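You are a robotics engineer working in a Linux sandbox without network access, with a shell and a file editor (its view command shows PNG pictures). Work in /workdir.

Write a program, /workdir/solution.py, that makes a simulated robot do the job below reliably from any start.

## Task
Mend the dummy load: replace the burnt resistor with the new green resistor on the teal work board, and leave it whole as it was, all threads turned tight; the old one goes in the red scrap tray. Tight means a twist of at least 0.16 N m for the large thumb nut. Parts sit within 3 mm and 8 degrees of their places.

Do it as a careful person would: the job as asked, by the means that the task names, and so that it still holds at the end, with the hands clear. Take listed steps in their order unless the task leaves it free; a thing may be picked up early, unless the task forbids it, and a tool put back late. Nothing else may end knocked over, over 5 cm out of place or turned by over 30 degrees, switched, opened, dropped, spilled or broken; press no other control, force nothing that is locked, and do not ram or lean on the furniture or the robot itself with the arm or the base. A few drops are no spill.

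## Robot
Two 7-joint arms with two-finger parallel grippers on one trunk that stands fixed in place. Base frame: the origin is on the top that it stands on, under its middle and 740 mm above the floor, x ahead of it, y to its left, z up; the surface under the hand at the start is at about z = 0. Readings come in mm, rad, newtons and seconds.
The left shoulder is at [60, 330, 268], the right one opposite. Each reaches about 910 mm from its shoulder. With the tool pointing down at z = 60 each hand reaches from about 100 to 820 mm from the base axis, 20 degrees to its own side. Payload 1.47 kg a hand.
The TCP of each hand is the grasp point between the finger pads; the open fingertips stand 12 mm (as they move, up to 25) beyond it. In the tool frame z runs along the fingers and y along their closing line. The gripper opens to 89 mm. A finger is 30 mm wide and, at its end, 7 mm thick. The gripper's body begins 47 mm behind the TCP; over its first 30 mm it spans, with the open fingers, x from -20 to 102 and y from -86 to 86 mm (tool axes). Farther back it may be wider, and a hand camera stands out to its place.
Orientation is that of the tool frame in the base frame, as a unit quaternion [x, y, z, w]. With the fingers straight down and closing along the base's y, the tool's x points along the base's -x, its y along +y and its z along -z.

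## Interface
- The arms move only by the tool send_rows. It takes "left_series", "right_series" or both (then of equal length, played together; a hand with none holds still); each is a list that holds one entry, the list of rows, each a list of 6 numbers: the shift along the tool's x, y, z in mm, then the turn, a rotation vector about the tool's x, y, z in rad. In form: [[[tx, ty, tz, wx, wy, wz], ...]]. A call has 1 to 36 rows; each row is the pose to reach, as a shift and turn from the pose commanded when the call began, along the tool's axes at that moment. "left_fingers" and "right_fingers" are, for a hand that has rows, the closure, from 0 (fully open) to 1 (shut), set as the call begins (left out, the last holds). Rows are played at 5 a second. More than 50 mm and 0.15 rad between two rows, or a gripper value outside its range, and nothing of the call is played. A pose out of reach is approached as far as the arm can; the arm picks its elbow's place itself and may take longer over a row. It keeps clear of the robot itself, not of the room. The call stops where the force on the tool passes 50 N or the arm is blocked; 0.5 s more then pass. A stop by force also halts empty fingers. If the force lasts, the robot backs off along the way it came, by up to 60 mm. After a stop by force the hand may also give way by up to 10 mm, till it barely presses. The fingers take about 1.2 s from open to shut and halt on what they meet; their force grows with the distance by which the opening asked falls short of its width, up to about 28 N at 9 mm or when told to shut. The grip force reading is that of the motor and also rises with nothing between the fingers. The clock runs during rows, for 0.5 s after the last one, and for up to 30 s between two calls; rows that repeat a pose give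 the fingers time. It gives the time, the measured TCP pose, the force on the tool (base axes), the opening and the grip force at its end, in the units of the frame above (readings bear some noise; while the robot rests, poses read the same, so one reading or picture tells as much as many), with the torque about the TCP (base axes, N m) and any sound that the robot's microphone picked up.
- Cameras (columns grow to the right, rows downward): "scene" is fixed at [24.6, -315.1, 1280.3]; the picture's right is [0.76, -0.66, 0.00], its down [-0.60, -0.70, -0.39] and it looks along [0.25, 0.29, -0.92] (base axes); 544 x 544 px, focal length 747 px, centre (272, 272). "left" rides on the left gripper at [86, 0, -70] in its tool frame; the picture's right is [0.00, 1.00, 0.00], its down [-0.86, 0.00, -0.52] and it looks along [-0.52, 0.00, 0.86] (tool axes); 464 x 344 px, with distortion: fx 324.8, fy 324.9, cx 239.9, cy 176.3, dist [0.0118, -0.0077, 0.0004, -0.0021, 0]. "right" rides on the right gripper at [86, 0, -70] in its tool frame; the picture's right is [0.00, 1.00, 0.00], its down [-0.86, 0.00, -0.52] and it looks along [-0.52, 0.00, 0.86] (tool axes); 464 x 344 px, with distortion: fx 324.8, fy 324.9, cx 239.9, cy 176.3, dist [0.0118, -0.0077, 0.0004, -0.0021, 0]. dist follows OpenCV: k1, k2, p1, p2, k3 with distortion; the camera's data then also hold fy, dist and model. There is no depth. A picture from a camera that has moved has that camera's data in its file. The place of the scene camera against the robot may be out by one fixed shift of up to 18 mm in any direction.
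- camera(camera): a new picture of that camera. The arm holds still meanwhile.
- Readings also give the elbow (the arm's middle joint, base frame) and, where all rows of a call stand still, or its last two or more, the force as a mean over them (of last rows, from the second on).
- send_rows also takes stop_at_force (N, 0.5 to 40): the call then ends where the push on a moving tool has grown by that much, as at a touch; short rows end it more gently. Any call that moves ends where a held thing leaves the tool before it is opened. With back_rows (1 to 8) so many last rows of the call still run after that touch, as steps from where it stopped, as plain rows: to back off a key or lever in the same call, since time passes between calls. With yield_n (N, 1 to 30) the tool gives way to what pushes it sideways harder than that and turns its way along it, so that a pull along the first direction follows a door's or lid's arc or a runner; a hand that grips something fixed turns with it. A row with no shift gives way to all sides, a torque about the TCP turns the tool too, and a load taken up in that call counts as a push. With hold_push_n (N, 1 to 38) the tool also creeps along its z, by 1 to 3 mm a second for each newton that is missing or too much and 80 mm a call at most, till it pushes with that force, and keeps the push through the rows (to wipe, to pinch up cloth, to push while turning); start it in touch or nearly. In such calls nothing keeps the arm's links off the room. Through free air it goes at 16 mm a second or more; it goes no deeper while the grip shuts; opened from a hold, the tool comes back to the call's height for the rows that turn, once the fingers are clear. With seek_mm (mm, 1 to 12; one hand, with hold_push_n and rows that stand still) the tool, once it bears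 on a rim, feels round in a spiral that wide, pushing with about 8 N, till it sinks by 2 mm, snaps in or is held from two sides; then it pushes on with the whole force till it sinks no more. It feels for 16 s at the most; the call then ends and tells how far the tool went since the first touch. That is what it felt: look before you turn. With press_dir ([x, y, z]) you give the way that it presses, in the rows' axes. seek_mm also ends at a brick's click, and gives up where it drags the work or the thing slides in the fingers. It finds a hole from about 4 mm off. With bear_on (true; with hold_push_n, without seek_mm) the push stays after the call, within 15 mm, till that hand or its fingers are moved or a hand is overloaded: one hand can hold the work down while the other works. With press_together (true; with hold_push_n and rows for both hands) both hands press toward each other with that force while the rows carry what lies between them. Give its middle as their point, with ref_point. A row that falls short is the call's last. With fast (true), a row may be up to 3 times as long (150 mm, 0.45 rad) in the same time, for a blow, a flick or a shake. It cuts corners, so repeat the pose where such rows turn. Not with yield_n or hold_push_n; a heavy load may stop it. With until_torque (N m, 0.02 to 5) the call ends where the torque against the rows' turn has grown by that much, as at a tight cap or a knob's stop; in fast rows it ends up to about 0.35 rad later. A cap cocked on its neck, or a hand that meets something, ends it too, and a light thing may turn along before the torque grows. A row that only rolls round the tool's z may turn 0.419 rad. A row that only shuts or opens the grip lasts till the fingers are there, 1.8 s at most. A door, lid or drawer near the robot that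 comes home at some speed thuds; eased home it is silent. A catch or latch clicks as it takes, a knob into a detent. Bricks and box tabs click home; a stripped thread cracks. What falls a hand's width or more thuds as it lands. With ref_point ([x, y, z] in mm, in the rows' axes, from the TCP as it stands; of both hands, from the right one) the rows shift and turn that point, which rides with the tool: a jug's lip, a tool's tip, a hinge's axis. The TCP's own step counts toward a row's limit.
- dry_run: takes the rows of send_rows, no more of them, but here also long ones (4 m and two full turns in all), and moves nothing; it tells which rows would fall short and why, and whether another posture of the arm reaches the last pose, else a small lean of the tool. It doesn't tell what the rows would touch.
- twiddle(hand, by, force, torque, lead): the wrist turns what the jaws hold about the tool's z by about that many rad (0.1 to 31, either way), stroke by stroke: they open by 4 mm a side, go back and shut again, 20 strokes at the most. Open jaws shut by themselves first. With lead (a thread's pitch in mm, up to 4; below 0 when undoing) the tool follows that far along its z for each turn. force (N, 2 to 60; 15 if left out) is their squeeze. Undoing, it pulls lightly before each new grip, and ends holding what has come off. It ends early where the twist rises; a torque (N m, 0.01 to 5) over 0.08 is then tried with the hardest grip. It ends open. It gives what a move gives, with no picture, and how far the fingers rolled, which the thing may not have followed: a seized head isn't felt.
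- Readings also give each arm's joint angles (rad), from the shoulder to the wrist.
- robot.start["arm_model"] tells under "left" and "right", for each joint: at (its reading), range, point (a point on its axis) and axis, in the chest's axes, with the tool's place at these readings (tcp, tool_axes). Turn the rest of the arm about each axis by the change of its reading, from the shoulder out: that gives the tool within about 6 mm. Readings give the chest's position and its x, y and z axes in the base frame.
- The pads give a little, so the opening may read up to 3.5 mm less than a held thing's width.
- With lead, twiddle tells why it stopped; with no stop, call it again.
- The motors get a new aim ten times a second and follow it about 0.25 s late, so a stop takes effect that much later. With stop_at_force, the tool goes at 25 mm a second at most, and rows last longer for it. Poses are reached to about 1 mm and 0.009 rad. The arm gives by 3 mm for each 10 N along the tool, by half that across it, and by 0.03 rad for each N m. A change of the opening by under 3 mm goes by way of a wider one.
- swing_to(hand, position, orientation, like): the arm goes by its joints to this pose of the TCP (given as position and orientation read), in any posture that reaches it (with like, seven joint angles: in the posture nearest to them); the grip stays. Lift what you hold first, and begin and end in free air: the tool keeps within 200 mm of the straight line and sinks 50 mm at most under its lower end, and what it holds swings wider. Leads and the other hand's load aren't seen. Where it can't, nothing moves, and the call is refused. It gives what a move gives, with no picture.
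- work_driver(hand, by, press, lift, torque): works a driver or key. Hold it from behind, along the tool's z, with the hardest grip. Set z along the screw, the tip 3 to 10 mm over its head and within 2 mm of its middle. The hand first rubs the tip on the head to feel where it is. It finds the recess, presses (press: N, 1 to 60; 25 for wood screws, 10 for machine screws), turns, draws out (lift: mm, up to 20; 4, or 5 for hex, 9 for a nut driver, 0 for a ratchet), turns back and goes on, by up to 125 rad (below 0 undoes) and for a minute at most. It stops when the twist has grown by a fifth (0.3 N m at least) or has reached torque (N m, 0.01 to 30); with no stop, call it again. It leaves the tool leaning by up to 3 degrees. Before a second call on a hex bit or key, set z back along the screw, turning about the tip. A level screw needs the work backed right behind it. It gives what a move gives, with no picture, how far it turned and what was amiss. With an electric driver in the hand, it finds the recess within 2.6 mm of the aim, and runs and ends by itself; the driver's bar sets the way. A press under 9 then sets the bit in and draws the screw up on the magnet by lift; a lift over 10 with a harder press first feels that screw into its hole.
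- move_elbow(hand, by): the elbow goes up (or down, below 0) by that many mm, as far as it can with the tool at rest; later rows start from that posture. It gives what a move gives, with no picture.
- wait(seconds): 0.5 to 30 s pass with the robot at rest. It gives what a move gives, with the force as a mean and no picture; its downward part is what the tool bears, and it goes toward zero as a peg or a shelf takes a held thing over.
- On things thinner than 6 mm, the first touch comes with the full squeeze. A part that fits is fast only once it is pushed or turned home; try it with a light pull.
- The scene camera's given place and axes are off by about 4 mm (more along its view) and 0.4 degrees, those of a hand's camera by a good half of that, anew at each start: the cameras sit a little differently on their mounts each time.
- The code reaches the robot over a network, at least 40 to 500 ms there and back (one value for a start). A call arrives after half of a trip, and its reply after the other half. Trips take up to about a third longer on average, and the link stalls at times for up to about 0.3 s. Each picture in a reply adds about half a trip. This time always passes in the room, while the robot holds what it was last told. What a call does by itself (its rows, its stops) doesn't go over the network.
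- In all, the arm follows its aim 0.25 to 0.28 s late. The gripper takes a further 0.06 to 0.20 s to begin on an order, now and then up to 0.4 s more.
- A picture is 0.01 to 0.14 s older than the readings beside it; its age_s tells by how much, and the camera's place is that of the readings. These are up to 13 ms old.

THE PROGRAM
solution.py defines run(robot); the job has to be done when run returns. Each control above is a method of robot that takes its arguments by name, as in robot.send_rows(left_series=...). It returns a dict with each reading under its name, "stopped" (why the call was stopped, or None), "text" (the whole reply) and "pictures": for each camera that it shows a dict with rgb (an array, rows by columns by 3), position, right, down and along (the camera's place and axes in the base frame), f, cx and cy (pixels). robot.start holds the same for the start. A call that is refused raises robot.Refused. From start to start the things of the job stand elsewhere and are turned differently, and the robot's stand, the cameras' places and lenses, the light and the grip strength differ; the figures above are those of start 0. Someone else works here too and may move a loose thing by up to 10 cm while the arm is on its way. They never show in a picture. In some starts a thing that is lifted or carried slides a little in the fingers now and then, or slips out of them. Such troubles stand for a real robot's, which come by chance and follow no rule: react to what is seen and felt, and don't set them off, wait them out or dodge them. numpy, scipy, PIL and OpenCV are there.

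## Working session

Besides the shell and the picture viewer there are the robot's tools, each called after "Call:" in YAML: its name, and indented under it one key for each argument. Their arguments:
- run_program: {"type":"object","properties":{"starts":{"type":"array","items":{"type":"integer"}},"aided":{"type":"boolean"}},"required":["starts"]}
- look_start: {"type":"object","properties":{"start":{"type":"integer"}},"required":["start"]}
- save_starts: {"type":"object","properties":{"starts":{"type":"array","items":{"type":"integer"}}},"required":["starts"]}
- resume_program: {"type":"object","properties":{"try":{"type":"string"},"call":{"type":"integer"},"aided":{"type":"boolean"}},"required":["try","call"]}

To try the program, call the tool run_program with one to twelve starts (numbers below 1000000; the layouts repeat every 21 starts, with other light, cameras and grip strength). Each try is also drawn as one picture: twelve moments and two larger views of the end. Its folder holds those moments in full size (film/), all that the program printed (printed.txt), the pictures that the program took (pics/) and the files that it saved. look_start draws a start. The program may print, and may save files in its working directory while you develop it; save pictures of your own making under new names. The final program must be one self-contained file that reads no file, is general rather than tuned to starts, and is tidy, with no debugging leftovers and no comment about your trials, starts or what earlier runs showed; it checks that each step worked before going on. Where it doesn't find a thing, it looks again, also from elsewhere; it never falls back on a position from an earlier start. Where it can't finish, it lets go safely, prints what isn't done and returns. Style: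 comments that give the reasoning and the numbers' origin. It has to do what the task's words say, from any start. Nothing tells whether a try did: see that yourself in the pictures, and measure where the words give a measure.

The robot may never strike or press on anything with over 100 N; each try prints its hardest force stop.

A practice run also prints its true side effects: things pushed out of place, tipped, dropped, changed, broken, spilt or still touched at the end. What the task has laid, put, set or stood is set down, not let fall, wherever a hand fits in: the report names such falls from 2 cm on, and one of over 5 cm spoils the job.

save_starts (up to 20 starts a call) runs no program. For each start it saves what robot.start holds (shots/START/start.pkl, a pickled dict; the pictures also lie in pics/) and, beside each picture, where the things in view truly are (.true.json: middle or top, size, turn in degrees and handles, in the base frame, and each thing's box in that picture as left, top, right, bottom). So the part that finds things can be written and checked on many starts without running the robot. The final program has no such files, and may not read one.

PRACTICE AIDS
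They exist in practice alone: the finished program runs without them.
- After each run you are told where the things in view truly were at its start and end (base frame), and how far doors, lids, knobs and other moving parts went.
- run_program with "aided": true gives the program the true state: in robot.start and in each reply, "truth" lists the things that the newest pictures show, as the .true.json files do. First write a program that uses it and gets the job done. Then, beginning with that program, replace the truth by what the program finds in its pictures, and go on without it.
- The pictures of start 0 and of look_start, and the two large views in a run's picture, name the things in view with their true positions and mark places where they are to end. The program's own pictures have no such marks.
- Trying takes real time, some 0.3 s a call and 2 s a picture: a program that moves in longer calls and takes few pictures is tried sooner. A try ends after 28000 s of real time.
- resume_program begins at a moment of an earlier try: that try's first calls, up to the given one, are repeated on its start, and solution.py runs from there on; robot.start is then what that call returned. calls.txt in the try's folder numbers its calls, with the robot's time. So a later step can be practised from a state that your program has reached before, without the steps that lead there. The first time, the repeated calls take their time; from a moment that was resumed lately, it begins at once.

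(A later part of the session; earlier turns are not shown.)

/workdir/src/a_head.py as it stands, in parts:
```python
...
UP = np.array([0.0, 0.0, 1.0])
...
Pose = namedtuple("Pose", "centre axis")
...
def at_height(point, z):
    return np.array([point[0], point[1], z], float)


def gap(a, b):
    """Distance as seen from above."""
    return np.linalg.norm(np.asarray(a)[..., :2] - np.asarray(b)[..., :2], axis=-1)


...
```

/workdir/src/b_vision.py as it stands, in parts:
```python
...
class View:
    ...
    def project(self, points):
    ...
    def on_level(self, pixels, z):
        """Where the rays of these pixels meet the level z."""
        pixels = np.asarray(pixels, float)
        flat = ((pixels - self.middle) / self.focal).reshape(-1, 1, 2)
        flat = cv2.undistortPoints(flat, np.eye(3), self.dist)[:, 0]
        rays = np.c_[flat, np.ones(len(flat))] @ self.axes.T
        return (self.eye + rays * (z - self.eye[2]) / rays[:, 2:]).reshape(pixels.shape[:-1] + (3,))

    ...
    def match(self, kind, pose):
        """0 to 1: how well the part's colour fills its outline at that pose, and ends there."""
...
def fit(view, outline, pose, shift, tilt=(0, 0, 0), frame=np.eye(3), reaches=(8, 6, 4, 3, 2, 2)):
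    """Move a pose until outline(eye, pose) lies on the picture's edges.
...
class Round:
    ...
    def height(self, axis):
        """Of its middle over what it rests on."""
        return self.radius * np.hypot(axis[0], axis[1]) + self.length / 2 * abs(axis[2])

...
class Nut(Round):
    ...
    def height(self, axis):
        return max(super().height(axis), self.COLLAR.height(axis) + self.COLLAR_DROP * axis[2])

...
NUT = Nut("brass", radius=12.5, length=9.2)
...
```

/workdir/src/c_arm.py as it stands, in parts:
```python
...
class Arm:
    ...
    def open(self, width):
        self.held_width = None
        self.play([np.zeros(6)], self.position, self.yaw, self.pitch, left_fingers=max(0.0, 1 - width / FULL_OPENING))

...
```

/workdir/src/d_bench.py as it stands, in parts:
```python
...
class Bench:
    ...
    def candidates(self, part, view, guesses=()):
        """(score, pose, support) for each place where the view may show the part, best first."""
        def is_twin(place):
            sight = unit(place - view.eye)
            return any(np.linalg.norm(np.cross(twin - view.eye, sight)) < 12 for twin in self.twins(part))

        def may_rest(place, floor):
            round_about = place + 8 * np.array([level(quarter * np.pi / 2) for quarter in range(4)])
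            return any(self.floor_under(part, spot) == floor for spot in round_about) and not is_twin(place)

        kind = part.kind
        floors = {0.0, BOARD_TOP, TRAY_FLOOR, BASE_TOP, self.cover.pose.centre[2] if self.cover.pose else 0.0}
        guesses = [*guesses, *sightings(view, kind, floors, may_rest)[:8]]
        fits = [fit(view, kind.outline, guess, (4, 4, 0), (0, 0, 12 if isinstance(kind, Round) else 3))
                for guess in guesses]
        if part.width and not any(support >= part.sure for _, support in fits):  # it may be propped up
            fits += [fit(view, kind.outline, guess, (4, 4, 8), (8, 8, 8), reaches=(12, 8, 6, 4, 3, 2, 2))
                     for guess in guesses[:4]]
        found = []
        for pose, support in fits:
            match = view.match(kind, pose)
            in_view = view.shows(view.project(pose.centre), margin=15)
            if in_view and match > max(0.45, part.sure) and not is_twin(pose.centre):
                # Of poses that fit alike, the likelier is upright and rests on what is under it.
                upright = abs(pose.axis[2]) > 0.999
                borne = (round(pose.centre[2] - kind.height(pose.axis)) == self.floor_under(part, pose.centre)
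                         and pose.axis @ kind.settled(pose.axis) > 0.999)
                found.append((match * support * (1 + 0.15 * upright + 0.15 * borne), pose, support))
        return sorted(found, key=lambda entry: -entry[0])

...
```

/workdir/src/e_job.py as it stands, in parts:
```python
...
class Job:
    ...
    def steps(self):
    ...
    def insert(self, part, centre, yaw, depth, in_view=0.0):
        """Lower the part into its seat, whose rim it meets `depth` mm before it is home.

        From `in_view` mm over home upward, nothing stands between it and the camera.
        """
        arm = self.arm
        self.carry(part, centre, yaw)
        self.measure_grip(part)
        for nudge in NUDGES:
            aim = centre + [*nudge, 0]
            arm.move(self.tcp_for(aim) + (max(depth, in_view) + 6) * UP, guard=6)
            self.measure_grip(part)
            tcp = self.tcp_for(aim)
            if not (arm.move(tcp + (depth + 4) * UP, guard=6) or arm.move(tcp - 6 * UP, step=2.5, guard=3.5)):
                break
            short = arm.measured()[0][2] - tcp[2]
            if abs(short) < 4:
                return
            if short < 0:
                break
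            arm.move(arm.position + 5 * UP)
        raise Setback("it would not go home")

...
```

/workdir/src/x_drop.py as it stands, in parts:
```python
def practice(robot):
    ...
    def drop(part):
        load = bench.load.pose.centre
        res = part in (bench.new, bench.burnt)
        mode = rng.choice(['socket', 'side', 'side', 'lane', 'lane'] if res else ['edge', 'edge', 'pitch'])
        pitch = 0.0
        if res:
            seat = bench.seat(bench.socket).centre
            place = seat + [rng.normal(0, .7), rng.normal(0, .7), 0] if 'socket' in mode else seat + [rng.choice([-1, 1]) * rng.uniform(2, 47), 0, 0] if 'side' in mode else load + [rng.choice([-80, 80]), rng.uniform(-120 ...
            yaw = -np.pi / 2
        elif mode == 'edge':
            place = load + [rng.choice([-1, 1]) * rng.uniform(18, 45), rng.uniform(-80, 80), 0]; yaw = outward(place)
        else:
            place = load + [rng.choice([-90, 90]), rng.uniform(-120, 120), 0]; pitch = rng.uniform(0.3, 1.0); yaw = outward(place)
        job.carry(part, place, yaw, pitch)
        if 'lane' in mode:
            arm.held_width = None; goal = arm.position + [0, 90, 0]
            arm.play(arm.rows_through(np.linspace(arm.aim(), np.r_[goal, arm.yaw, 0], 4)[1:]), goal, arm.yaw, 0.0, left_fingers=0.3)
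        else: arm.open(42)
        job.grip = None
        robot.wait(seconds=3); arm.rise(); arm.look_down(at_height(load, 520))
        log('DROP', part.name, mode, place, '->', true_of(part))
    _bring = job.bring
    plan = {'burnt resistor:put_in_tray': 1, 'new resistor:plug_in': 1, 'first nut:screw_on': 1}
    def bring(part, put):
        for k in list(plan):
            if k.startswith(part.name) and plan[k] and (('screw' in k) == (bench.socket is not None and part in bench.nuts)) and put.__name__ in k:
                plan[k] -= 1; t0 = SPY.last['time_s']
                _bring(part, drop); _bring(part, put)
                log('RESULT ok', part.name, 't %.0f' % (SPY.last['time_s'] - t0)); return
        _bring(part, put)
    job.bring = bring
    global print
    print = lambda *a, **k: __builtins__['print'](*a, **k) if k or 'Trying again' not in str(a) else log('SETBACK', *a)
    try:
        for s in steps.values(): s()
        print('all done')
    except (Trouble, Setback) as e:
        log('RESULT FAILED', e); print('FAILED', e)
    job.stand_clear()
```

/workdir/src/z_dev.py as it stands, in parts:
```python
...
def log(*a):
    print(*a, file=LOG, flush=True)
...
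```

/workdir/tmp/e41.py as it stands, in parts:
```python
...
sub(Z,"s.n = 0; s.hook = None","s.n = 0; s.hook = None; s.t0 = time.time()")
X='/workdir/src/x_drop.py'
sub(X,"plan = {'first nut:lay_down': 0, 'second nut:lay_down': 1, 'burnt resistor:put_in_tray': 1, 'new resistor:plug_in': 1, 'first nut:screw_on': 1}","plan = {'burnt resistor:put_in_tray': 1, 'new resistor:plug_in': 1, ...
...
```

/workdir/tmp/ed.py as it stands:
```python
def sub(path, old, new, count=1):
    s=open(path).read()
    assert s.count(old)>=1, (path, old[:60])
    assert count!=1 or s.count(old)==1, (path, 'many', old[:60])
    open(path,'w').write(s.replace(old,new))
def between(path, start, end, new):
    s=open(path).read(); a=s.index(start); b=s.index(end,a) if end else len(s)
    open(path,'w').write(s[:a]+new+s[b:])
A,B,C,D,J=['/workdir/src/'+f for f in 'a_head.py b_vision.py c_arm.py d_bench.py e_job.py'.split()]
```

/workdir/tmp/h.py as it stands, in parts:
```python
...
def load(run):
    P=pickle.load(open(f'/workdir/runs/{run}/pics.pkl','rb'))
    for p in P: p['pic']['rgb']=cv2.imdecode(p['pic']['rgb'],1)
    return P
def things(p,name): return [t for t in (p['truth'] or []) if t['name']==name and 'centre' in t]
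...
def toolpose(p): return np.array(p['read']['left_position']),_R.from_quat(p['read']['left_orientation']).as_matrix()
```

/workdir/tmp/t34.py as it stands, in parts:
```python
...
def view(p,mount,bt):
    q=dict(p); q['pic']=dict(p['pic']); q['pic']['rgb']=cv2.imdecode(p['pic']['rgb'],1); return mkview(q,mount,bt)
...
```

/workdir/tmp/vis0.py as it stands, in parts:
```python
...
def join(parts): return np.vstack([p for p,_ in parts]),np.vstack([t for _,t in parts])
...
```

```bash
cd /workdir && n=$(grep -n "would not go home" runs/017_start23/log.txt | head -1 | cut -d: -f1); head -n $((n+30)) runs/017_start23/log.txt | tail -n 110 | cut -c1-230
```

```text
  cand second nut [('0.71/0.83', [439.2, 150.4, 18.4], [0.0, 0.0, 1.0]), ('0.69/0.45', [435.6, 158.4, 21.5], [0.14, 0.99, 0.0]), ('0.69/0.41', [438.1, 150.7, 21.5], [0.74, -0.67, 0.0])] err [ 0.2  0.4 -0. ] tilt 0
#570 t993.5 send_rows {'left_fingers': np.float64(0.47)} p [439.  149.8 216.6] yaw 0 q3 0.0 q7 0.4 F [ 0.  -1.2  0.7] Tz 0.03 w 47.5 
#571 t994.5 send_rows {} p [439.4 150.3 215.8] yaw 0 q3 0.0 q7 0.4 F [ 0.4  0.8 -0.6] Tz 0.02 w 47.5 
#572 t1001.6 send_rows {'stop_at_force': 6} p [438.5 150.6  60.5] yaw 0 q3 0.0 q7 0.5 F [ 0.  -0.5  0.5] Tz -0.01 w 47.5 
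PIC 86 practice>pick_up>reach_for>stays
  cand second nut [('1.22/0.93', [438.3, 149.8, 18.4], [0.0, 0.0, 1.0]), ('1.22/0.93', [438.3, 149.8, 18.4], [0.0, 0.0, 1.0]), ('1.07/0.57', [440.0, 149.7, 21.3], [0.73, 0.07, 0.68])] err [-0.7 -0.2 -0. ] tilt 0
#574 t1004.0 send_rows {'stop_at_force': 6} p [438.6 148.9  37.3] yaw 0 q3 0.0 q7 0.5 F [-0.4 -0.2  0. ] Tz 0.01 w 47.5 
PIC 87 practice>pick_up>reach_for>stays
  cand second nut [('1.24/0.80', [438.6, 149.5, 18.4], [0.0, 0.0, 1.0]), ('1.24/0.79', [438.5, 149.5, 18.4], [0.0, 0.0, 1.0]), ('1.07/0.47', [442.8, 149.7, 21.5], [1.0, 0.05, 0.0])] err [-0.4 -0.5  0. ] tilt 0
  grasp second nut [438.6 149.5  18.4] [0.0, 0.0, 1.0] off [ 0.  0. 18.] yaw 0 pitch 0 w 25 False err [-0.4 -0.5  0. ] tilt 0
== t1004 reach_for second nut
#576 t1006.1 send_rows {'left_fingers': 1.0} p [438.6 149.   37.3] yaw 0 q3 0.0 q7 0.5 F [0.  0.2 0.6] Tz 0.0 w 23.8 
#577 t1008.0 send_rows {'stop_at_force': 15} p [437.  148.7  61.9] yaw 0 q3 0.0 q7 0.5 F [ 0.6 -0.1 -1. ] Tz 0.0 w 23.8 
#578 t1009.8 send_rows {} p [439.5 150.4 176.7] yaw 0 q3 0.0 q7 0.4 F [ 0.  -0.5 -0.6] Tz 0.02 w 23.8 
== t1010 pick_up second nut
#579 t1011.3 send_rows {} p [445.2  93.2 176.8] yaw 0 q3 0.1 q7 0.6 F [ 0.5 -0.2 -0.6] Tz -0.04 w 23.8 
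#580 t1013.0 send_rows {} p [366.4  93.9 178.4] yaw 0 q3 0.2 q7 0.6 F [ 0.2 -0.9 -0.2] Tz -0.01 w 23.8 
PIC 88 practice>screw_on>insert>measure_grip
  grip [-0.4  0.1 18.9] err [-1.  -0.2  0.1] tilt 0
#582 t1015.2 send_rows {'stop_at_force': 6} p [365.4  94.7 152.7] yaw 0 q3 0.2 q7 0.6 F [-0.3  0.1 -0.1] Tz 0.03 w 23.8 
PIC 89 practice>screw_on>insert>measure_grip
  grip [-0.7  0.1 19.3] err [-1.3 -0.4 -0. ] tilt 0
#584 t1016.6 send_rows {'stop_at_force': 6} p [365.6  94.6 151.6] yaw 0 q3 0.2 q7 0.6 F [ 0.3 -0.2  0.4] Tz -0.04 w 23.8 
#585 t1018.2 send_rows {'stop_at_force': 3.5} p [364.1  93.6 145.8] yaw 0 q3 0.2 q7 0.6 F [ 0.1 -0.9 -0.8] Tz 0.03 w 23.8 ["stopped in row 5 (left hand): the force on the tool changed by as much as was asked; the commanded pose no
#586 t1019.3 send_rows {} p [365.2  92.8 152.7] yaw 0 q3 0.2 q7 0.6 F [-0.6 -0.4 -0.6] Tz -0.02 w 23.8 
#587 t1020.4 send_rows {'stop_at_force': 6} p [364.7  93.3 155.8] yaw 0 q3 0.2 q7 0.6 F [-0.3  0.  -0.1] Tz -0.01 w 23.8 
PIC 90 practice>screw_on>insert>measure_grip
  grip [-0.8  0.1 19.3] err [-1.   0.2  0.1] tilt 0
#589 t1021.8 send_rows {'stop_at_force': 6} p [364.6  93.3 152.8] yaw 0 q3 0.2 q7 0.6 F [ 0.4 -0.2 -0.9] Tz -0.03 w 23.8 
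#590 t1023.3 send_rows {'stop_at_force': 3.5} p [364.5  93.3 146.3] yaw 0 q3 0.2 q7 0.6 F [ 0.   0.8 -0.7] Tz -0.03 w 23.8 ["stopped in row 5 (left hand): the force on the tool changed by as much as was asked; the commanded pose n
#591 t1024.4 send_rows {} p [365.2  94.1 151.8] yaw 0 q3 0.2 q7 0.6 F [-0.9  0.5 -0.5] Tz -0.01 w 23.8 
#592 t1025.5 send_rows {'stop_at_force': 6} p [366.6  92.2 153.9] yaw 0 q3 0.2 q7 0.6 F [ 0.5  0.7 -0.3] Tz 0.01 w 23.8 
PIC 91 practice>screw_on>insert>measure_grip
  grip [-0.8  0.1 19.4] err [-1.2  0.1  0.1] tilt 0
#594 t1027.0 send_rows {'stop_at_force': 6} p [366.5  92.5 152.5] yaw 0 q3 0.2 q7 0.6 F [0.9 0.4 0. ] Tz -0.01 w 23.8 
#595 t1028.5 send_rows {'stop_at_force': 3.5} p [366.7  93.4 147.3] yaw 0 q3 0.2 q7 0.6 F [0.2 0.9 0. ] Tz 0.0 w 23.8 ["stopped in row 4 (left hand): the force on the tool changed by as much as was asked; the commanded pose now li
#596 t1029.5 send_rows {} p [365.7  93.2 152.1] yaw 0 q3 0.2 q7 0.6 F [ 0.2  0.7 -0.6] Tz 0.0 w 23.8 
#597 t1030.6 send_rows {'stop_at_force': 6} p [362.9  92.6 154. ] yaw 0 q3 0.2 q7 0.6 F [-0.5  0.4 -1.7] Tz 0.0 w 23.8 
PIC 92 practice>screw_on>insert>measure_grip
  grip [-0.8  0.1 19.4] err [-0.9 -0.5 -0.8] tilt 0
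#599 t1032.0 send_rows {'stop_at_force': 6} p [364.   91.8 151.9] yaw 0 q3 0.2 q7 0.6 F [-0.2 -0.6 -0.9] Tz 0.01 w 23.8 
#600 t1033.5 send_rows {'stop_at_force': 3.5} p [364.1  93.1 145.8] yaw 0 q3 0.2 q7 0.6 F [-1.1  0.6 -0.8] Tz 0.02 w 23.8 ["stopped in row 5 (left hand): the force on the tool changed by as much as was asked; the commanded pose no
#601 t1034.6 send_rows {} p [364.3  93.1 152. ] yaw 0 q3 0.2 q7 0.6 F [ 0.1  0.9 -0.4] Tz 0.0 w 23.8 
#602 t1035.7 send_rows {'stop_at_force': 6} p [365.   94.9 154.7] yaw 0 q3 0.2 q7 0.6 F [ 0.2  0.  -1.5] Tz -0.02 w 23.8 
PIC 93 practice>screw_on>insert>measure_grip
  grip [-0.8  0.1 19.4] err [-0.8 -0.2 -0.1] tilt 0
#604 t1037.1 send_rows {'stop_at_force': 6} p [365.9  95.7 153.1] yaw 0 q3 0.2 q7 0.6 F [ 0.4 -0.1 -1. ] Tz 0.01 w 23.8 
#605 t1038.6 send_rows {'stop_at_force': 3.5} p [365.6  95.1 147.4] yaw 0 q3 0.2 q7 0.6 F [-0.6  0.5 -0.2] Tz 0.01 w 23.8 ["stopped in row 4 (left hand): the force on the tool changed by as much as was asked; the commanded pose no
#606 t1039.7 send_rows {} p [365.1  95.3 152.5] yaw 0 q3 0.2 q7 0.6 F [ 0.1 -0.3 -0.6] Tz 0.02 w 23.8 
#607 t1040.8 send_rows {'stop_at_force': 6} p [365.6  93.3 154.2] yaw 0 q3 0.2 q7 0.6 F [-0.3  0.  -1.6] Tz 0.01 w 23.8 
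PIC 94 practice>screw_on>insert>measure_grip
  grip [-0.9  0.1 19.5] err [-1.2  0.2 -0.7] tilt 0
#609 t1042.2 send_rows {'stop_at_force': 6} p [365.4  91.7 151.9] yaw 0 q3 0.2 q7 0.6 F [ 0.2 -0.2 -0.7] Tz 0.02 w 23.8 
#610 t1043.6 send_rows {'stop_at_force': 3.5} p [363.9  92.8 145.6] yaw 0 q3 0.2 q7 0.6 F [-1.   0.  -0.3] Tz -0.02 w 23.8 ["stopped in row 4 (left hand): the force on the tool changed by as much as was asked; the commanded pose n
#611 t1044.7 send_rows {} p [364.5  92.3 151.7] yaw 0 q3 0.2 q7 0.6 F [-0.3  0.   0.3] Tz -0.02 w 23.8 
#612 t1045.8 send_rows {'stop_at_force': 6} p [365.9  95.2 154.4] yaw 0 q3 0.2 q7 0.6 F [-0.3  0.4 -0.5] Tz 0.02 w 23.8 
PIC 95 practice>screw_on>insert>measure_grip
  grip [-0.9  0.1 19.4] err [-0.9  0.1 -0.4] tilt 0
#614 t1047.3 send_rows {'stop_at_force': 6} p [365.9  95.2 151.9] yaw 0 q3 0.2 q7 0.6 F [-0.3 -0.7 -1.2] Tz -0.02 w 23.8 
#615 t1048.7 send_rows {'stop_at_force': 3.5} p [364.9  94.5 147. ] yaw 0 q3 0.2 q7 0.6 F [-1.  -0.2  0. ] Tz 0.04 w 23.8 ["stopped in row 4 (left hand): the force on the tool changed by as much as was asked; the commanded pose no
#616 t1049.7 send_rows {} p [365.9  95.6 152.5] yaw 0 q3 0.2 q7 0.6 F [ 0.9  0.2 -0.6] Tz 0.01 w 23.8 
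#617 t1050.8 send_rows {'stop_at_force': 6} p [363.9  94.8 153.5] yaw 0 q3 0.2 q7 0.6 F [-0.1 -0.3 -1.3] Tz 0.02 w 23.8 
PIC 96 practice>screw_on>insert>measure_grip
  grip [-0.7  0.1 19.3] err [-0.8 -0.3 -1.2] tilt 0
#619 t1052.2 send_rows {'stop_at_force': 6} p [363.9  94.9 151.9] yaw 0 q3 0.2 q7 0.6 F [ 0.3  0.2 -0.9] Tz 0.01 w 23.8 
#620 t1053.7 send_rows {'stop_at_force': 3.5} p [363.4  95.3 147.3] yaw 0 q3 0.2 q7 0.6 F [-0.6 -0.5  0.7] Tz 0.0 w 23.8 ["stopped in row 4 (left hand): the force on the tool changed by as much as was asked; the commanded pose now
#621 t1054.7 send_rows {} p [362.9  94.6 152.6] yaw 0 q3 0.2 q7 0.6 F [ 0.6 -0.3 -0.8] Tz -0.02 w 23.8 
#622 t1055.8 send_rows {'stop_at_force': 6} p [363.5  92.5 153.5] yaw 0 q3 0.2 q7 0.6 F [-0.3 -0.1 -1.3] Tz 0.0 w 23.8 
PIC 97 practice>screw_on>insert>measure_grip
  grip [-0.9  0.1 19.5] err [-1.4  0.4 -0.4] tilt 0
#624 t1057.2 send_rows {'stop_at_force': 6} p [363.3  92.5 152.2] yaw 0 q3 0.2 q7 0.6 F [ 0.1 -0.2 -0.5] Tz -0.03 w 23.8 
#625 t1058.6 send_rows {'stop_at_force': 3.5} p [363.   92.4 146.1] yaw 0 q3 0.2 q7 0.6 F [ 0.5  1.9 -0.5] Tz -0.01 w 23.8 ["stopped in row 4 (left hand): the force on the tool changed by as much as was asked; the commanded pose n
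#626 t1059.7 send_rows {} p [363.6  91.6 150.6] yaw 0 q3 0.2 q7 0.6 F [ 1.3  0.1 -0.6] Tz -0.01 w 23.8 
#627 t1060.8 send_rows {'stop_at_force': 6} p [366.2  92.  153.7] yaw 0 q3 0.2 q7 0.6 F [-0.5  0.4 -0.4] Tz 0.0 w 23.8 
PIC 98 practice>screw_on>insert>measure_grip
  grip [-0.9  0.1 19.4] err [-0.6 -0.1 -0.1] tilt 0
#629 t1062.1 send_rows {'stop_at_force': 6} p [366.   92.1 152.3] yaw 0 q3 0.2 q7 0.6 F [ 0.2  0.2 -0.7] Tz 0.04 w 23.8 
#630 t1063.5 send_rows {'stop_at_force': 3.5} p [367.   93.  147.4] yaw 0 q3 0.2 q7 0.6 F [0.1 0.4 1.2] Tz 0.02 w 23.8 ["stopped in row 4 (left hand): the force on the tool changed by as much as was asked; the commanded pose now l
#631 t1064.6 send_rows {} p [367.   93.  152.4] yaw 0 q3 0.2 q7 0.6 F [ 0.3 -0.1 -1.5] Tz -0.01 w 23.8 
  !! insert Setback('it would not go home')
  !! screw_on Setback('it would not go home')
SETBACK The second nut: it would not go home. Trying again.
  spot second nut [366.7 330.3  18.4] [0.0, 0.0, 1.0] yaw 0 pitch 0
#633 t1067.3 send_rows {} p [367.   92.9 177.6] yaw 0 q3 0.2 q7 0.6 F [-0.3 -1.  -0.2] Tz 0.02 w 23.8 
#634 t1069.0 send_rows {} p [446.   94.5 177.1] yaw 0 q3 0.1 q7 0.6 F [ 0.2 -0.5  0. ] Tz -0.05 w 23.8 
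#635 t1071.9 send_rows {} p [365.7 330.5 178.6] yaw 0 q3 -0.2 q7 0.1 F [-0.9  0.7 -0.4] Tz -0.03 w 23.8 
#636 t1072.9 send_rows {} p [365.8 330.2 178.7] yaw 0 q3 -0.2 q7 0.1 F [ 0.3  0.1 -0.2] Tz -0.01 w 23.8 
#637 t1079.0 send_rows {'stop_at_force': 4} p [367.5 330.2  48.2] yaw 0 q3 -0.2 q7 0.0 F [-0.2 -0.1 -0.5] Tz 0.01 w 23.8 
#638 t1080.9 send_rows {'stop_at_force': 3} p [367.9 330.4  37.2] yaw 0 q3 -0.2 q7 0.0 F [-0.3 -0.5  0.1] Tz 0.0 w 23.8 ["stopped in row 6 (left hand): the force on the tool changed by as much as was asked; the commanded pose now 
#639 t1082.1 send_rows {'left_fingers': np.float64(0.47)} p [367.9 330.4  37.1] yaw 0 q3 -0.2 q7 0.0 F [0.1 0.  0.2] Tz 0.0 w 47.0 
#641 t1084.3 send_rows {} p [367.1 332.6 213.6] yaw 0 q3 -0.2 q7 0.1 F [ 0.3 -0.4  0.9] Tz -0.01 w 47.0 
#642 t1085.3 send_rows {} p [365.5 331.4 213.5] yaw 0 q3 -0.1 q7 0.1 F [-1.   0.5  0.4] Tz 0.0 w 47.0 
PIC 99 practice>empty_hand>lay_down>find>confirm
  cand second nut [('1.24/0.83', [368.4, 330.5, 18.4], [0.0, 0.0, 1.0]), ('1.23/0.83', [368.4, 330.5, 18.4], [0.0, 0.0, 1.0]), ('0.81/0.69', [365.6, 329.9, 21.3], [0.72, 0.14, 0.68])] err [ 0.4 -0.5 -0. ] tilt 0
== t1085 lay_down second nut
#644 t1088.0 send_rows {} p [362.8 134.6 214.8] yaw 0 q3 0.2 q7 0.5 F [ 0.3 -0.1 -0.7] Tz 0.02 w 47.0 
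PIC 100 practice>find>confirm
  cand dummy load [('1.01/1.00', [363.9, 135.6, 103.0], [0.01, -1.0, 0.0]), ('0.92/0.74', [364.0, 127.9, 103.0], [-0.01, 1.0, 0.0])] err [-0.1  7.6 39. ] tilt 0
#646 t1090.3 send_rows {} p [359.2 129.2 326.1] yaw -34 q3 0.1 q7 -0.0 F [ 0.8 -0.5 -0.2] Tz -0.01 w 47.0 
#647 t1091.3 swing_to {'hand': 'left'} p [360.1 130.1 328.5] yaw -34 q3 0.0 q7 -0.0 F [ 0.7 -0.4 -0.2] Tz 0.02 w 47.0 
#649 t1093.9 send_rows {} p [370.1 330.8 214.9] yaw -0 q3 -0.2 q7 0.1 F [ 0.1 -0.3 -0.3] Tz 0.02 w 47.0 
PIC 101 practice>find>confirm
  cand second nut [('1.08/0.83', [368.4, 330.9, 18.4], [0.0, 0.0, 1.0]), ('1.08/0.83', [368.4, 330.9, 18.4], [0.0, 0.0, 1.0]), ('1.10/0.41', [367.1, 330.9, 13.6], [-0.0, -0.0, -1.0])] err [ 0.4 -0.1 -0. ] tilt 0
#652 t1095.6 send_rows {'left_fingers': np.float64(0.47)} p [370.2 330.4 215. ] yaw -0 q3 -0.2 q7 0.1 F [ 0.  -0.1 -0.4] Tz -0.02 w 47.0 
#653 t1096.7 send_rows {} p [368.7 330.5 214.9] yaw -0 q3 -0.2 q7 0.1 F [ 0.2  0.  -0.5] Tz -0.02 w 47.0 
#654 t1103.8 send_rows {'stop_at_force': 6} p [369.1 330.6  61. ] yaw -0 q3 -0.3 q7 0.1 F [ 0.2 -0.3  0.2] Tz 0.0 w 47.0 
PIC 102 practice>pick_up>reach_for>stays
  cand second nut [('1.24/0.89', [368.0, 330.4, 18.4], [0.0, 0.0, 1.0]), ('1.24/0.89', [368.0, 330.4, 18.4], [0.0, 0.0, 1.0]), ('1.06/0.49', [369.8, 330.5, 21.3], [0.73, -0.03, 0.68])] err [-0.  -0.6 -0. ] tilt 0
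#656 t1106.2 send_rows {'stop_at_force': 6} p [368.4 330.   36.5] yaw -0 q3 -0.3 q7 0.0 F [-0.1 -0.8 -0.4] Tz 0.03 w 47.0 
PIC 103 practice>pick_up>reach_for>stays
```

```bash
cd /workdir && python3 - <<'EOF'
import re,glob,collections,numpy as np
S=collections.defaultdict(list)
for f in sorted(glob.glob('runs/01[0-7]_*/log.txt')):
    n=0; errs=[]
    for l in open(f):
        if "'stop_at_force': 3.5" in l: n+=1
        m=re.match(r"  grip \[(.*?)\] err \[(.*?)\]",l)
        if m: errs.append(np.array(m[2].split(),float))
        m=re.match(r"== t\d+ insert (.*)",l)
        if m or '!! insert' in l:
            if n: S[m[1].split()[-1] if m else 'fail'].append('%d'%n + ('(%s %s)'%(f[5:-8],np.mean(errs,0).round(1)) if n>3 else ''))
            n=0; errs=[]
for k,v in S.items(): print(k,' '.join(v))
EOF
cat > tmp/t42.py <<'EOF'
from t36 import *
from multiprocessing import Pool
import re
def one(run):
    P=pickle.load(open(f'/workdir/runs/{run}/pics.pkl','rb')); mount,bt,ch=pickle.load(open(f'/workdir/runs/{run}/state.pkl','rb')); out=[]
    for i,p in enumerate(P):
        pos,R=toolpose(p)
        if p['read']['left_width']<28 or not p['tag'].endswith(('confirm','stays')): continue
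        for t in things(p,'large thumb nut'):
            c=np.array(t['centre'],float)
            if c[2]>20 or t.get('tilt',0) not in (0,1,179,180) or gap(c,pos)>30: continue
            v=view(p,mount,bt); sc=[]
            for ax in (UP,-UP):
                z=9+NUT.height(ax); true_z=9+NUT.height(UP if t.get('tilt',0)<90 else -UP)
                g=v.on_level(v.project(at_height(c,true_z)),z)
                pose,su=fit(v,NUT.outline,Pose(g,ax),(4,4,0),(0,0,12)); sc+=[v.match(NUT,pose),su]
            out.append((run,i,t.get('tilt',0)>90,pos[2],*sc))
    return out
if __name__=='__main__':
    runs=[r.split('/')[-1] for r in sorted(glob.glob('/workdir/runs/01[5-7]_*'))]
    with Pool(2) as Q: O=sum(Q.map(one,runs),[])
    for down in (False,True):
        for lo,hi in ((0,50),(50,150),(150,400)):
            x=np.array([o[4:] for o in O if o[2]==down and lo<o[3]<hi]); r=x[:,2]*x[:,3]/(x[:,0]*x[:,1])
            print('down' if down else 'up',lo,len(x),np.percentile(r,[0,2,10,50,90,98,100]).round(2))
EOF
cd tmp; OMP_NUM_THREADS=1 python3 t42.py
```

```text
resistor 1 1 1 2 1 1 1 1 1 1 4(011_start33 [-0.1  0.1  0.2]) 1 1 1 1 1 4(017_start10 [-0.1 -0.5  1.7]) 1 2 1 1 1
cover 1 1 1 1 1 1 1 1 1 1 2 1 1 1 1 1 1 1 4(017_start24 [ 0.1 -0.   0.3]) 1 1 1
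nut 1 1 1 1 5(011_start10 [-0.2  1.1 -0.1]) 1 1 1 2 3 1 1 1 4(011_start25 [-0.7  0.   0.6]) 4(011_start26 [-0.4  0.3 -0. ]) 1 8(011_start28 [-0.3  1.4 -0.8]) 1 5(011_start30 [ 0.1  0.8 -0.2]) 1 1 2 2 1 5(013_start10 [-0.1  0.   0.2]) 2 1 2 1 1 1 1 1 1 1 4(017_start23 [-0.8 -0.2 -0.3]) 1 1 1 1 1 1
fail 1 10(010_start10 [-0.4  1.7 -1.2]) 10(017_start23 [-1.  -0.1 -0.3])
up 0 44 [0.2  0.21 0.23 0.26 0.31 0.4  0.77]
up 50 49 [nan nan nan nan nan nan nan]
up 150 131 [0.13 0.16 0.28 0.46 0.5  0.52 0.55]
down 0 38 [1.25 1.26 1.35 1.6  2.09 2.34 2.42]
down 50 73 [0.6  0.7  0.81 1.1  1.41 1.89 2.24]
down 150 114 [0.86 0.87 0.92 1.02 1.11 1.16 1.21]/workdir/tmp/t42.py:24: RuntimeWarning: invalid value encountered in divide
  x=np.array([o[4:] for o in O if o[2]==down and lo<o[3]<hi]); r=x[:,2]*x[:,3]/(x[:,0]*x[:,1])
```

```bash
cd /workdir/tmp && cat > e42.py <<'EOF'
from ed import *
sub(D,"""                found.append((match * support * (1 + 0.15 * upright + 0.15 * borne), pose, support))
""","""                # A nut on its head fits both ways up about as well; an upright one half as well inverted.
                inverted = not kind.reversible and pose.axis[2] < -0.999
                found.append((match * support * (1 + 0.15 * upright + 0.15 * borne + 0.6 * inverted), pose, support))
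""")
sub(J,"step=2.5, guard=3.5)","step=2.5, guard=6.5)")
X='/workdir/src/x_drop.py'
sub(X," and put.__name__ in k:",":")
sub(X,"plan = {'burnt resistor:put_in_tray': 1, 'new resistor:plug_in': 1, 'first nut:screw_on': 1}","plan = {'burnt resistor:put_in_tray': 1}")
sub(X,"for s in steps.values(): s()","for s in list(steps.values())[:5]: s()")
sub(X,"['socket', 'side', 'side', 'lane', 'lane']","['side', 'side', 'lane', 'lane']")
EOF
python3 e42.py && cd .. && ./build.sh z_dev.py x_drop.py
```

```text
1706 ../solution.py
```

Call:
run_program:
  starts: [23,25,28,30,1,3,5,7]
  aided: true

```text
start 23: the program ran to its end; ended at 423 s after 235 calls; force stops 0; side effects: load burnt was dropped, not set down; picture: runs/018_start23/film.png
truly, at the start (base frame, mm): green resistor middle [271.0, 153.0, 41.0], turned -107.0 degrees; vented cover middle [364.0, 136.0, 68.0], turned -90.0 degrees; large thumb nut middle [364.0, 179.0, 110.0], turned -90.0 degrees; large thumb nut middle [364.0, 93.0, 110.0], turned -90.0 degrees; red scrap tray top [397.0, -49.0, 13.0], turned 100.0 degrees; red scrap tray middle [397.0, -49.0, 22.0], turned -80.0 degrees; dummy load base middle [364.0, 128.0, 64.0], turned -90.0 degrees; teal work board middle [374.0, 136.0, 12.0], turned -90.0 degrees; dummy load leaflet middle [652.0, 113.0, 133.0], turned -90.0 degrees; green t-shirt middle [329.0, -318.0, 42.0], its own corners (two of the hem, then the upper outer ends) [[293.0, -197.0, 2.0], [195.0, -351.0, 11.0], [265.0, -376.0, 11.0], [343.0, -264.0, 1.0]], the middle of its top edge [277.0, -423.0, 8.0], 12% lying open; orange t-shirt middle [278.0, 598.0, 51.0], its own corners (two of the hem, then the upper outer ends) [[279.0, 684.0, 1.0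], [250.0, 646.0, 2.0], [187.0, 520.0, 1.0], [207.0, 664.0, 1.0]], the middle of its top edge [241.0, 544.0, 77.0], 11% lying open
truly, at the end (base frame, mm): green resistor middle [364.0, 198.0, 65.0], turned -90.0 degrees; green resistor middle [364.0, 160.0, 65.0], turned -90.0 degrees; green resistor middle [271.0, 153.0, 41.0], turned -107.0 degrees; green resistor middle [364.0, 74.0, 65.0], turned -90.0 degrees; vented cover middle [368.0, 330.0, 44.0], turned 0.0 degrees; large thumb nut middle [271.0, -102.0, 16.0], turned 112.0 degrees; large thumb nut middle [438.0, 150.0, 16.0], turned 68.0 degrees; burnt resistor middle [207.0, 239.0, 17.0], turned -70.0 degrees; red scrap tray top [397.0, -49.0, 13.0], turned 100.0 degrees; red scrap tray middle [397.0, -49.0, 22.0], turned -80.0 degrees; dummy load base middle [364.0, 128.0, 64.0], turned -90.0 degrees; green t-shirt middle [329.0, -318.0, 42.0], its own corners (two of the hem, then the upper outer ends) [[293.0, -197.0, 2.0], [195.0, -351.0, 11.0], [265.0, -376.0, 11.0], [343.0, -264.0, 1.0]], the middle of its top edge [277.0, -423.0, 8.0], 12% lying open; teal work board middle [374.0, 136.0, 12.0], turned -90.0 degrees
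FAILED the burnt resistor is nowhere to be seen
wall 621 sim 422 pics 38

start 25: the program ran to its end; ended at 926 s after 461 calls; force stops 0; side effects: none; picture: runs/018_start25/film.png
truly, at the start (base frame, mm): green resistor middle [263.0, 20.0, 41.0], turned 32.0 degrees; vented cover middle [364.0, 36.0, 68.0], turned -90.0 degrees; large thumb nut middle [364.0, 79.0, 110.0], turned -90.0 degrees; large thumb nut middle [364.0, -7.0, 110.0], turned -90.0 degrees; red scrap tray top [219.0, -124.0, 13.0], turned -1.0 degrees; dummy load base middle [364.0, 28.0, 64.0], turned -90.0 degrees; dummy load leaflet middle [655.0, 46.0, 133.0], turned -89.0 degrees; teal work board middle [374.0, 36.0, 12.0], turned -90.0 degrees; red scrap tray middle [219.0, -124.0, 22.0], turned 179.0 degrees; green t-shirt middle [329.0, -418.0, 42.0], its own corners (two of the hem, then the upper outer ends) [[293.0, -297.0, 2.0], [195.0, -451.0, 11.0], [265.0, -476.0, 11.0], [343.0, -364.0, 1.0]], the middle of its top edge [277.0, -523.0, 8.0], 12% lying open; folded blue t-shirt middle [582.0, 487.0, 29.0], turned -89.0 degrees; orange t-shirt middle [278.0, 498.0, 51.0], its own corners (two of the hem, then the upper outer ends) [[279.0, 584.0, 1.0], [250.0, 546.0, 2.0], [187.0, 420.0, 1.0], [207.0, 564.0, 1.0]], the middle of its top edge [241.0, 444.0, 77.0], 11% lying open; folded blue t-shirt middle [588.0, 494.0, 10.0], turned -91.0 degrees
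truly, at the end (base frame, mm): green resistor middle [364.0, 98.0, 65.0], turned -90.0 degrees; green resistor middle [364.0, 60.0, 65.0], turned -90.0 degrees; green resistor middle [263.0, 20.0, 41.0], turned 32.0 degrees; green resistor middle [364.0, -26.0, 65.0], turned -90.0 degrees; vented cover middle [374.0, 229.0, 44.0], turned 0.0 degrees; large thumb nut middle [398.0, -142.0, 16.0], turned 32.0 degrees; large thumb nut middle [457.0, -82.0, 16.0], turned -3.0 degrees; burnt resistor middle [217.0, -125.0, 23.0], turned 89.0 degrees; red scrap tray top [218.0, -125.0, 13.0], turned -1.0 degrees; dummy load base middle [364.0, 28.0, 64.0], turned -90.0 degrees; teal work board middle [374.0, 36.0, 12.0], turned -90.0 degrees; red scrap tray middle [218.0, -125.0, 22.0], turned 179.0 degrees; dummy load leaflet middle [655.0, 46.0, 133.0], turned -89.0 degrees
all done
wall 1152 sim 926 pics 77

start 28: the program ran to its end; ended at 505 s after 303 calls; force stops 0; side effects: scrap tray is still touched; picture: runs/018_start28/film.png
truly, at the start (base frame, mm): green resistor middle [447.0, -40.0, 41.0], turned -38.0 degrees; vented cover middle [364.0, -14.0, 68.0], turned -90.0 degrees; large thumb nut middle [364.0, 29.0, 110.0], turned -90.0 degrees; large thumb nut middle [364.0, -57.0, 110.0], turned -90.0 degrees; red scrap tray top [217.0, -215.0, 13.0], turned -120.0 degrees; red scrap tray middle [217.0, -215.0, 22.0], turned 60.0 degrees; dummy load base middle [364.0, -22.0, 64.0], turned -90.0 degrees; teal work board middle [374.0, -14.0, 12.0], turned -90.0 degrees; green t-shirt middle [329.0, -468.0, 42.0], its own corners (two of the hem, then the upper outer ends) [[293.0, -347.0, 2.0], [195.0, -501.0, 11.0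], [265.0, -526.0, 11.0], [343.0, -414.0, 1.0]], the middle of its top edge [277.0, -573.0, 8.0], 12% lying open; dummy load leaflet middle [662.0, -4.0, 133.0], turned -91.0 degrees
truly, at the end (base frame, mm): green resistor middle [364.0, 48.0, 65.0], turned -90.0 degrees; green resistor middle [364.0, 10.0, 65.0], turned -90.0 degrees; green resistor middle [447.0, -40.0, 41.0], turned -38.0 degrees; green resistor middle [364.0, -76.0, 65.0], turned -90.0 degrees; vented cover middle [387.0, 193.0, 44.0], turned 0.0 degrees; large thumb nut middle [376.0, -167.0, 16.0], turned -6.0 degrees; large thumb nut middle [267.0, 110.0, 16.0], turned -178.0 degrees; burnt resistor middle [63.0, -142.0, 208.0], turned 174.0 degrees; red scrap tray top [77.0, -162.0, 198.0], turned -92.0 degrees; red scrap tray middle [76.0, -163.0, 207.0], turned 88.0 degrees; dummy load base middle [364.0, -22.0, 64.0], turned -90.0 degrees; teal work board middle [374.0, -14.0, 12.0], turned -90.0 degrees; green t-shirt middle [329.0, -468.0, 42.0], its own corners (two of the hem, then the upper outer ends) [[293.0, -347.0, 2.0], [195.0, -501.0, 11.0], [265.0, -526.0, 11.0], [343.0, -414.0, 1.0]], the middle of its top edge [277.0, -573.0, 8.0], 12% lying open
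FAILED the scrap tray is nowhere to be seen
wall 707 sim 505 pics 54

start 30: the program ran to its end; ended at 516 s after 282 calls; force stops 0; side effects: load burnt is still touched; scrap tray is still touched; picture: runs/018_start30/film.png
truly, at the start (base frame, mm): green resistor middle [433.0, 95.0, 41.0], turned -176.0 degrees; vented cover middle [364.0, 36.0, 68.0], turned -90.0 degrees; large thumb nut middle [364.0, 79.0, 110.0], turned -90.0 degrees; large thumb nut middle [364.0, -7.0, 110.0], turned -90.0 degrees; red scrap tray top [229.0, -161.0, 13.0], turned 101.0 degrees; dummy load base middle [364.0, 28.0, 64.0], turned -90.0 degrees; red scrap tray middle [229.0, -161.0, 22.0], turned -79.0 degrees; teal work board middle [374.0, 36.0, 12.0], turned -90.0 degrees; green t-shirt middle [329.0, -418.0, 42.0], its own corners (two of the hem, then the upper outer ends) [[293.0, -297.0, 2.0], [195.0, -451.0, 11.0], [265.0, -476.0, 11.0], [343.0, -364.0, 1.0]], the middle of its top edge [277.0, -523.0, 8.0], 12% lying open; dummy load leaflet middle [666.0, 57.0, 133.0], turned -89.0 degrees; orange t-shirt middle [278.0, 498.0, 51.0], its own corners (two of the hem, then the upper outer ends) [[279.0, 584.0, 1.0], [250.0, 546.0, 2.0], [187.0, 420.0, 1.0], [207.0, 564.0, 1.0]], the middle of its top edge [241.0, 444.0, 77.0], 11% lying open
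truly, at the end (base frame, mm): green resistor middle [433.0, 95.0, 41.0], turned -176.0 degrees; green resistor middle [364.0, -26.0, 65.0], turned -90.0 degrees; vented cover middle [378.0, 232.0, 44.0], turned 0.0 degrees; large thumb nut middle [390.0, -140.0, 16.0], turned 33.0 degrees; large thumb nut middle [461.0, -80.0, 16.0], turned -2.0 degrees; burnt resistor middle [108.0, -134.0, 258.0], turned -59.0 degrees; red scrap tray top [119.0, -114.0, 248.0], turned -154.0 degrees; red scrap tray middle [119.0, -113.0, 257.0], turned 26.0 degrees; dummy load base middle [364.0, 28.0, 64.0], turned -90.0 degrees; teal work board middle [374.0, 36.0, 12.0], turned -90.0 degrees; green t-shirt middle [329.0, -418.0, 42.0], its own corners (two of the hem, then the upper outer ends) [[293.0, -297.0, 2.0], [195.0, -451.0, 11.0], [265.0, -476.0, 11.0], [343.0, -364.0, 1.0]], the middle of its top edge [277.0, -523.0, 8.0], 12% lying open
FAILED the scrap tray is nowhere to be seen
wall 706 sim 516 pics 50

start 1: the program ran to its end; ended at 566 s after 313 calls; force stops 0; side effects: none; picture: runs/018_start1/film.png
truly, at the start (base frame, mm): green resistor middle [223.0, -65.0, 41.0], turned -83.0 degrees; vented cover middle [364.0, 36.0, 68.0], turned -90.0 degrees; large thumb nut middle [364.0, 79.0, 110.0], turned -90.0 degrees; large thumb nut middle [364.0, -7.0, 110.0], turned -90.0 degrees; red scrap tray top [397.0, -171.0, 13.0], turned -20.0 degrees; red scrap tray middle [397.0, -171.0, 22.0], turned 160.0 degrees; green t-shirt middle [329.0, -418.0, 42.0], its own corners (two of the hem, then the upper outer ends) [[293.0, -297.0, 2.0], [195.0, -451.0, 11.0], [265.0, -476.0, 11.0], [343.0, -364.0, 1.0]], the middle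 of its top edge [277.0, -523.0, 8.0], 12% lying open; dummy load base middle [364.0, 28.0, 64.0], turned -90.0 degrees; teal work board middle [374.0, 36.0, 12.0], turned -90.0 degrees; dummy load leaflet middle [664.0, 28.0, 133.0], turned -91.0 degrees
truly, at the end (base frame, mm): green resistor middle [364.0, 98.0, 65.0], turned -90.0 degrees; green resistor middle [364.0, 60.0, 65.0], turned -90.0 degrees; green resistor middle [223.0, -65.0, 41.0], turned -83.0 degrees; green resistor middle [364.0, -26.0, 65.0], turned -90.0 degrees; vented cover middle [375.0, 227.0, 44.0], turned 0.0 degrees; large thumb nut middle [266.0, -194.0, 16.0], turned 123.0 degrees; large thumb nut middle [458.0, -85.0, 16.0], turned -1.0 degrees; burnt resistor middle [396.0, -181.0, 23.0], turned -107.0 degrees; red scrap tray top [397.0, -171.0, 13.0], turned -20.0 degrees; dummy load base middle [364.0, 28.0, 64.0], turned -90.0 degrees; teal work board middle [374.0, 36.0, 12.0], turned -90.0 degrees; red scrap tray middle [397.0, -171.0, 22.0], turned 160.0 degrees; dummy load leaflet middle [664.0, 28.0, 133.0], turned -91.0 degrees
all done
wall 769 sim 566 pics 57

start 3: the program ran to its end; ended at 426 s after 248 calls; force stops 0; side effects: none; picture: runs/018_start3/film.png
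truly, at the start (base frame, mm): green resistor middle [404.0, 270.0, 41.0], turned -74.0 degrees; vented cover middle [364.0, 136.0, 68.0], turned -90.0 degrees; large thumb nut middle [364.0, 179.0, 110.0], turned -90.0 degrees; large thumb nut middle [364.0, 93.0, 110.0], turned -90.0 degrees; red scrap tray top [401.0, -61.0, 13.0], turned -33.0 degrees; red scrap tray middle [401.0, -61.0, 22.0], turned 147.0 degrees; dummy load leaflet middle [654.0, 118.0, 133.0], turned -92.0 degrees; dummy load base middle [364.0, 128.0, 64.0], turned -90.0 degrees; teal work board middle [374.0, 136.0, 12.0], turned -90.0 degrees; orange t-shirt middle [278.0, 598.0, 51.0], its own corners (two of the hem, then the upper outer ends) [[279.0, 684.0, 1.0], [250.0, 646.0, 2.0], [187.0, 520.0, 1.0], [208.0, 664.0, 1.0]], the middle of its top edge [241.0, 544.0, 77.0], 11% lying open; folded blue t-shirt middle [583.0, 587.0, 29.0], turned -89.0 degrees; green t-shirt middle [328.0, -318.0, 42.0], its own corners (two of the hem, then the upper outer ends) [[292.0, -197.0, 2.0], [195.0, -351.0, 11.0], [265.0, -376.0, 11.0], [342.0, -265.0, 1.0]], the middle of its top edge [277.0, -423.0, 8.0], 12% lying open; folded blue t-shirt middle [588.0, 593.0, 10.0], turned -91.0 degrees
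truly, at the end (base frame, mm): green resistor middle [364.0, 198.0, 65.0], turned -90.0 degrees; green resistor middle [364.0, 160.0, 65.0], turned -90.0 degrees; green resistor middle [404.0, 270.0, 41.0], turned -74.0 degrees; green resistor middle [364.0, 74.0, 65.0], turned -90.0 degrees; vented cover middle [364.0, 354.0, 44.0], turned 0.0 degrees; large thumb nut middle [280.0, -102.0, 16.0], turned 112.0 degrees; large thumb nut middle [245.0, -6.0, 16.0], turned 22.0 degrees; burnt resistor middle [400.0, -62.0, 23.0], turned 57.0 degrees; red scrap tray top [401.0, -61.0, 13.0], turned -33.0 degrees; dummy load base middle [364.0, 128.0, 64.0], turned -90.0 degrees; teal work board middle [374.0, 136.0, 12.0], turned -90.0 degrees; red scrap tray middle [401.0, -61.0, 22.0], turned 147.0 degrees; dummy load leaflet middle [654.0, 118.0, 133.0], turned -92.0 degrees
all done
wall 639 sim 426 pics 35

start 5: the program ran to its end; ended at 368 s after 204 calls; force stops 0; side effects: load burnt was dropped, not set down; picture: runs/018_start5/film.png
truly, at the start (base frame, mm): green resistor middle [236.0, -196.0, 41.0], turned 123.0 degrees; vented cover middle [364.0, 36.0, 68.0], turned -90.0 degrees; large thumb nut middle [364.0, 79.0, 110.0], turned -90.0 degrees; large thumb nut middle [364.0, -7.0, 110.0], turned -90.0 degrees; red scrap tray top [241.0, 8.0, 13.0], turned -161.0 degrees; dummy load base middle [364.0, 28.0, 64.0], turned -90.0 degrees; teal work board middle [374.0, 36.0, 12.0], turned -90.0 degrees; red scrap tray middle [241.0, 8.0, 22.0], turned 19.0 degrees; dummy load leaflet middle [654.0, 77.0, 133.0], turned -88.0 degrees; orange t-shirt middle [278.0, 498.0, 51.0], its own corners (two of the hem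, then the upper outer ends) [[279.0, 584.0, 1.0], [250.0, 546.0, 2.0], [187.0, 420.0, 1.0], [207.0, 564.0, 1.0]], the middle of its top edge [241.0, 444.0, 77.0], 11% lying open; green t-shirt middle [329.0, -418.0, 42.0], its own corners (two of the hem, then the upper outer ends) [[293.0, -297.0, 2.0], [195.0, -451.0, 11.0], [265.0, -476.0, 11.0], [343.0, -364.0, 1.0]], the middle of its top edge [277.0, -523.0, 8.0], 12% lying open
truly, at the end (base frame, mm): green resistor middle [364.0, 98.0, 65.0], turned -90.0 degrees; green resistor middle [364.0, 60.0, 65.0], turned -90.0 degrees; green resistor middle [236.0, -196.0, 41.0], turned 123.0 degrees; green resistor middle [364.0, -26.0, 65.0], turned -90.0 degrees; vented cover middle [377.0, 235.0, 44.0], turned 0.0 degrees; large thumb nut middle [390.0, -137.0, 16.0], turned 22.0 degrees; large thumb nut middle [257.0, -87.0, 16.0], turned -1.0 degrees; burnt resistor middle [219.0, 15.0, 23.0], turned 121.0 degrees; red scrap tray top [241.0, 8.0, 13.0], turned -161.0 degrees; dummy load base middle [364.0, 28.0, 64.0], turned -90.0 degrees; teal work board middle [374.0, 36.0, 12.0], turned -90.0 degrees; red scrap tray middle [241.0, 8.0, 22.0], turned 19.0 degrees; dummy load leaflet middle [654.0, 77.0, 133.0], turned -88.0 degrees
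all done
wall 525 sim 368 pics 28

start 7: the program ran to its end; ended at 976 s after 540 calls; force stops 0; side effects: none; picture: runs/018_start7/film.png
truly, at the start (base frame, mm): green resistor middle [447.0, -40.0, 41.0], turned -38.0 degrees; vented cover middle [364.0, -14.0, 68.0], turned -90.0 degrees; large thumb nut middle [364.0, 29.0, 110.0], turned -90.0 degrees; large thumb nut middle [364.0, -57.0, 110.0], turned -90.0 degrees; red scrap tray top [217.0, -215.0, 13.0], turned -120.0 degrees; red scrap tray middle [217.0, -215.0, 22.0], turned 60.0 degrees; dummy load base middle [364.0, -22.0, 64.0], turned -90.0 degrees; dummy load leaflet middle [662.0, -4.0, 133.0], turned -91.0 degrees; teal work board middle [374.0, -14.0, 12.0], turned -90.0 degrees; green t-shirt middle [329.0, -468.0, 42.0], its own corners (two of the hem, then the upper outer ends) [[293.0, -347.0, 2.0], [195.0, -501.0, 11.0], [265.0, -526.0, 11.0], [343.0, -414.0, 1.0]], the middle of its top edge [277.0, -573.0, 8.0], 12% lying open
truly, at the end (base frame, mm): green resistor middle [364.0, 48.0, 65.0], turned -90.0 degrees; green resistor middle [364.0, 10.0, 65.0], turned -90.0 degrees; green resistor middle [447.0, -40.0, 41.0], turned -38.0 degrees; green resistor middle [364.0, -76.0, 65.0], turned -90.0 degrees; vented cover middle [455.0, 159.0, 44.0], turned -4.0 degrees; large thumb nut middle [382.0, -182.0, 16.0], turned -96.0 degrees; large thumb nut middle [263.0, 106.0, 16.0], turned -176.0 degrees; burnt resistor middle [214.0, -209.0, 23.0], turned -31.0 degrees; red scrap tray top [215.0, -214.0, 13.0], turned -121.0 degrees; dummy load base middle [364.0, -22.0, 64.0], turned -90.0 degrees; teal work board middle [374.0, -14.0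, 12.0], turned -90.0 degrees; dummy load leaflet middle [662.0, -4.0, 133.0], turned -91.0 degrees; red scrap tray middle [215.0, -214.0, 22.0], turned 59.0 degrees
all done
wall 1195 sim 976 pics 75
```

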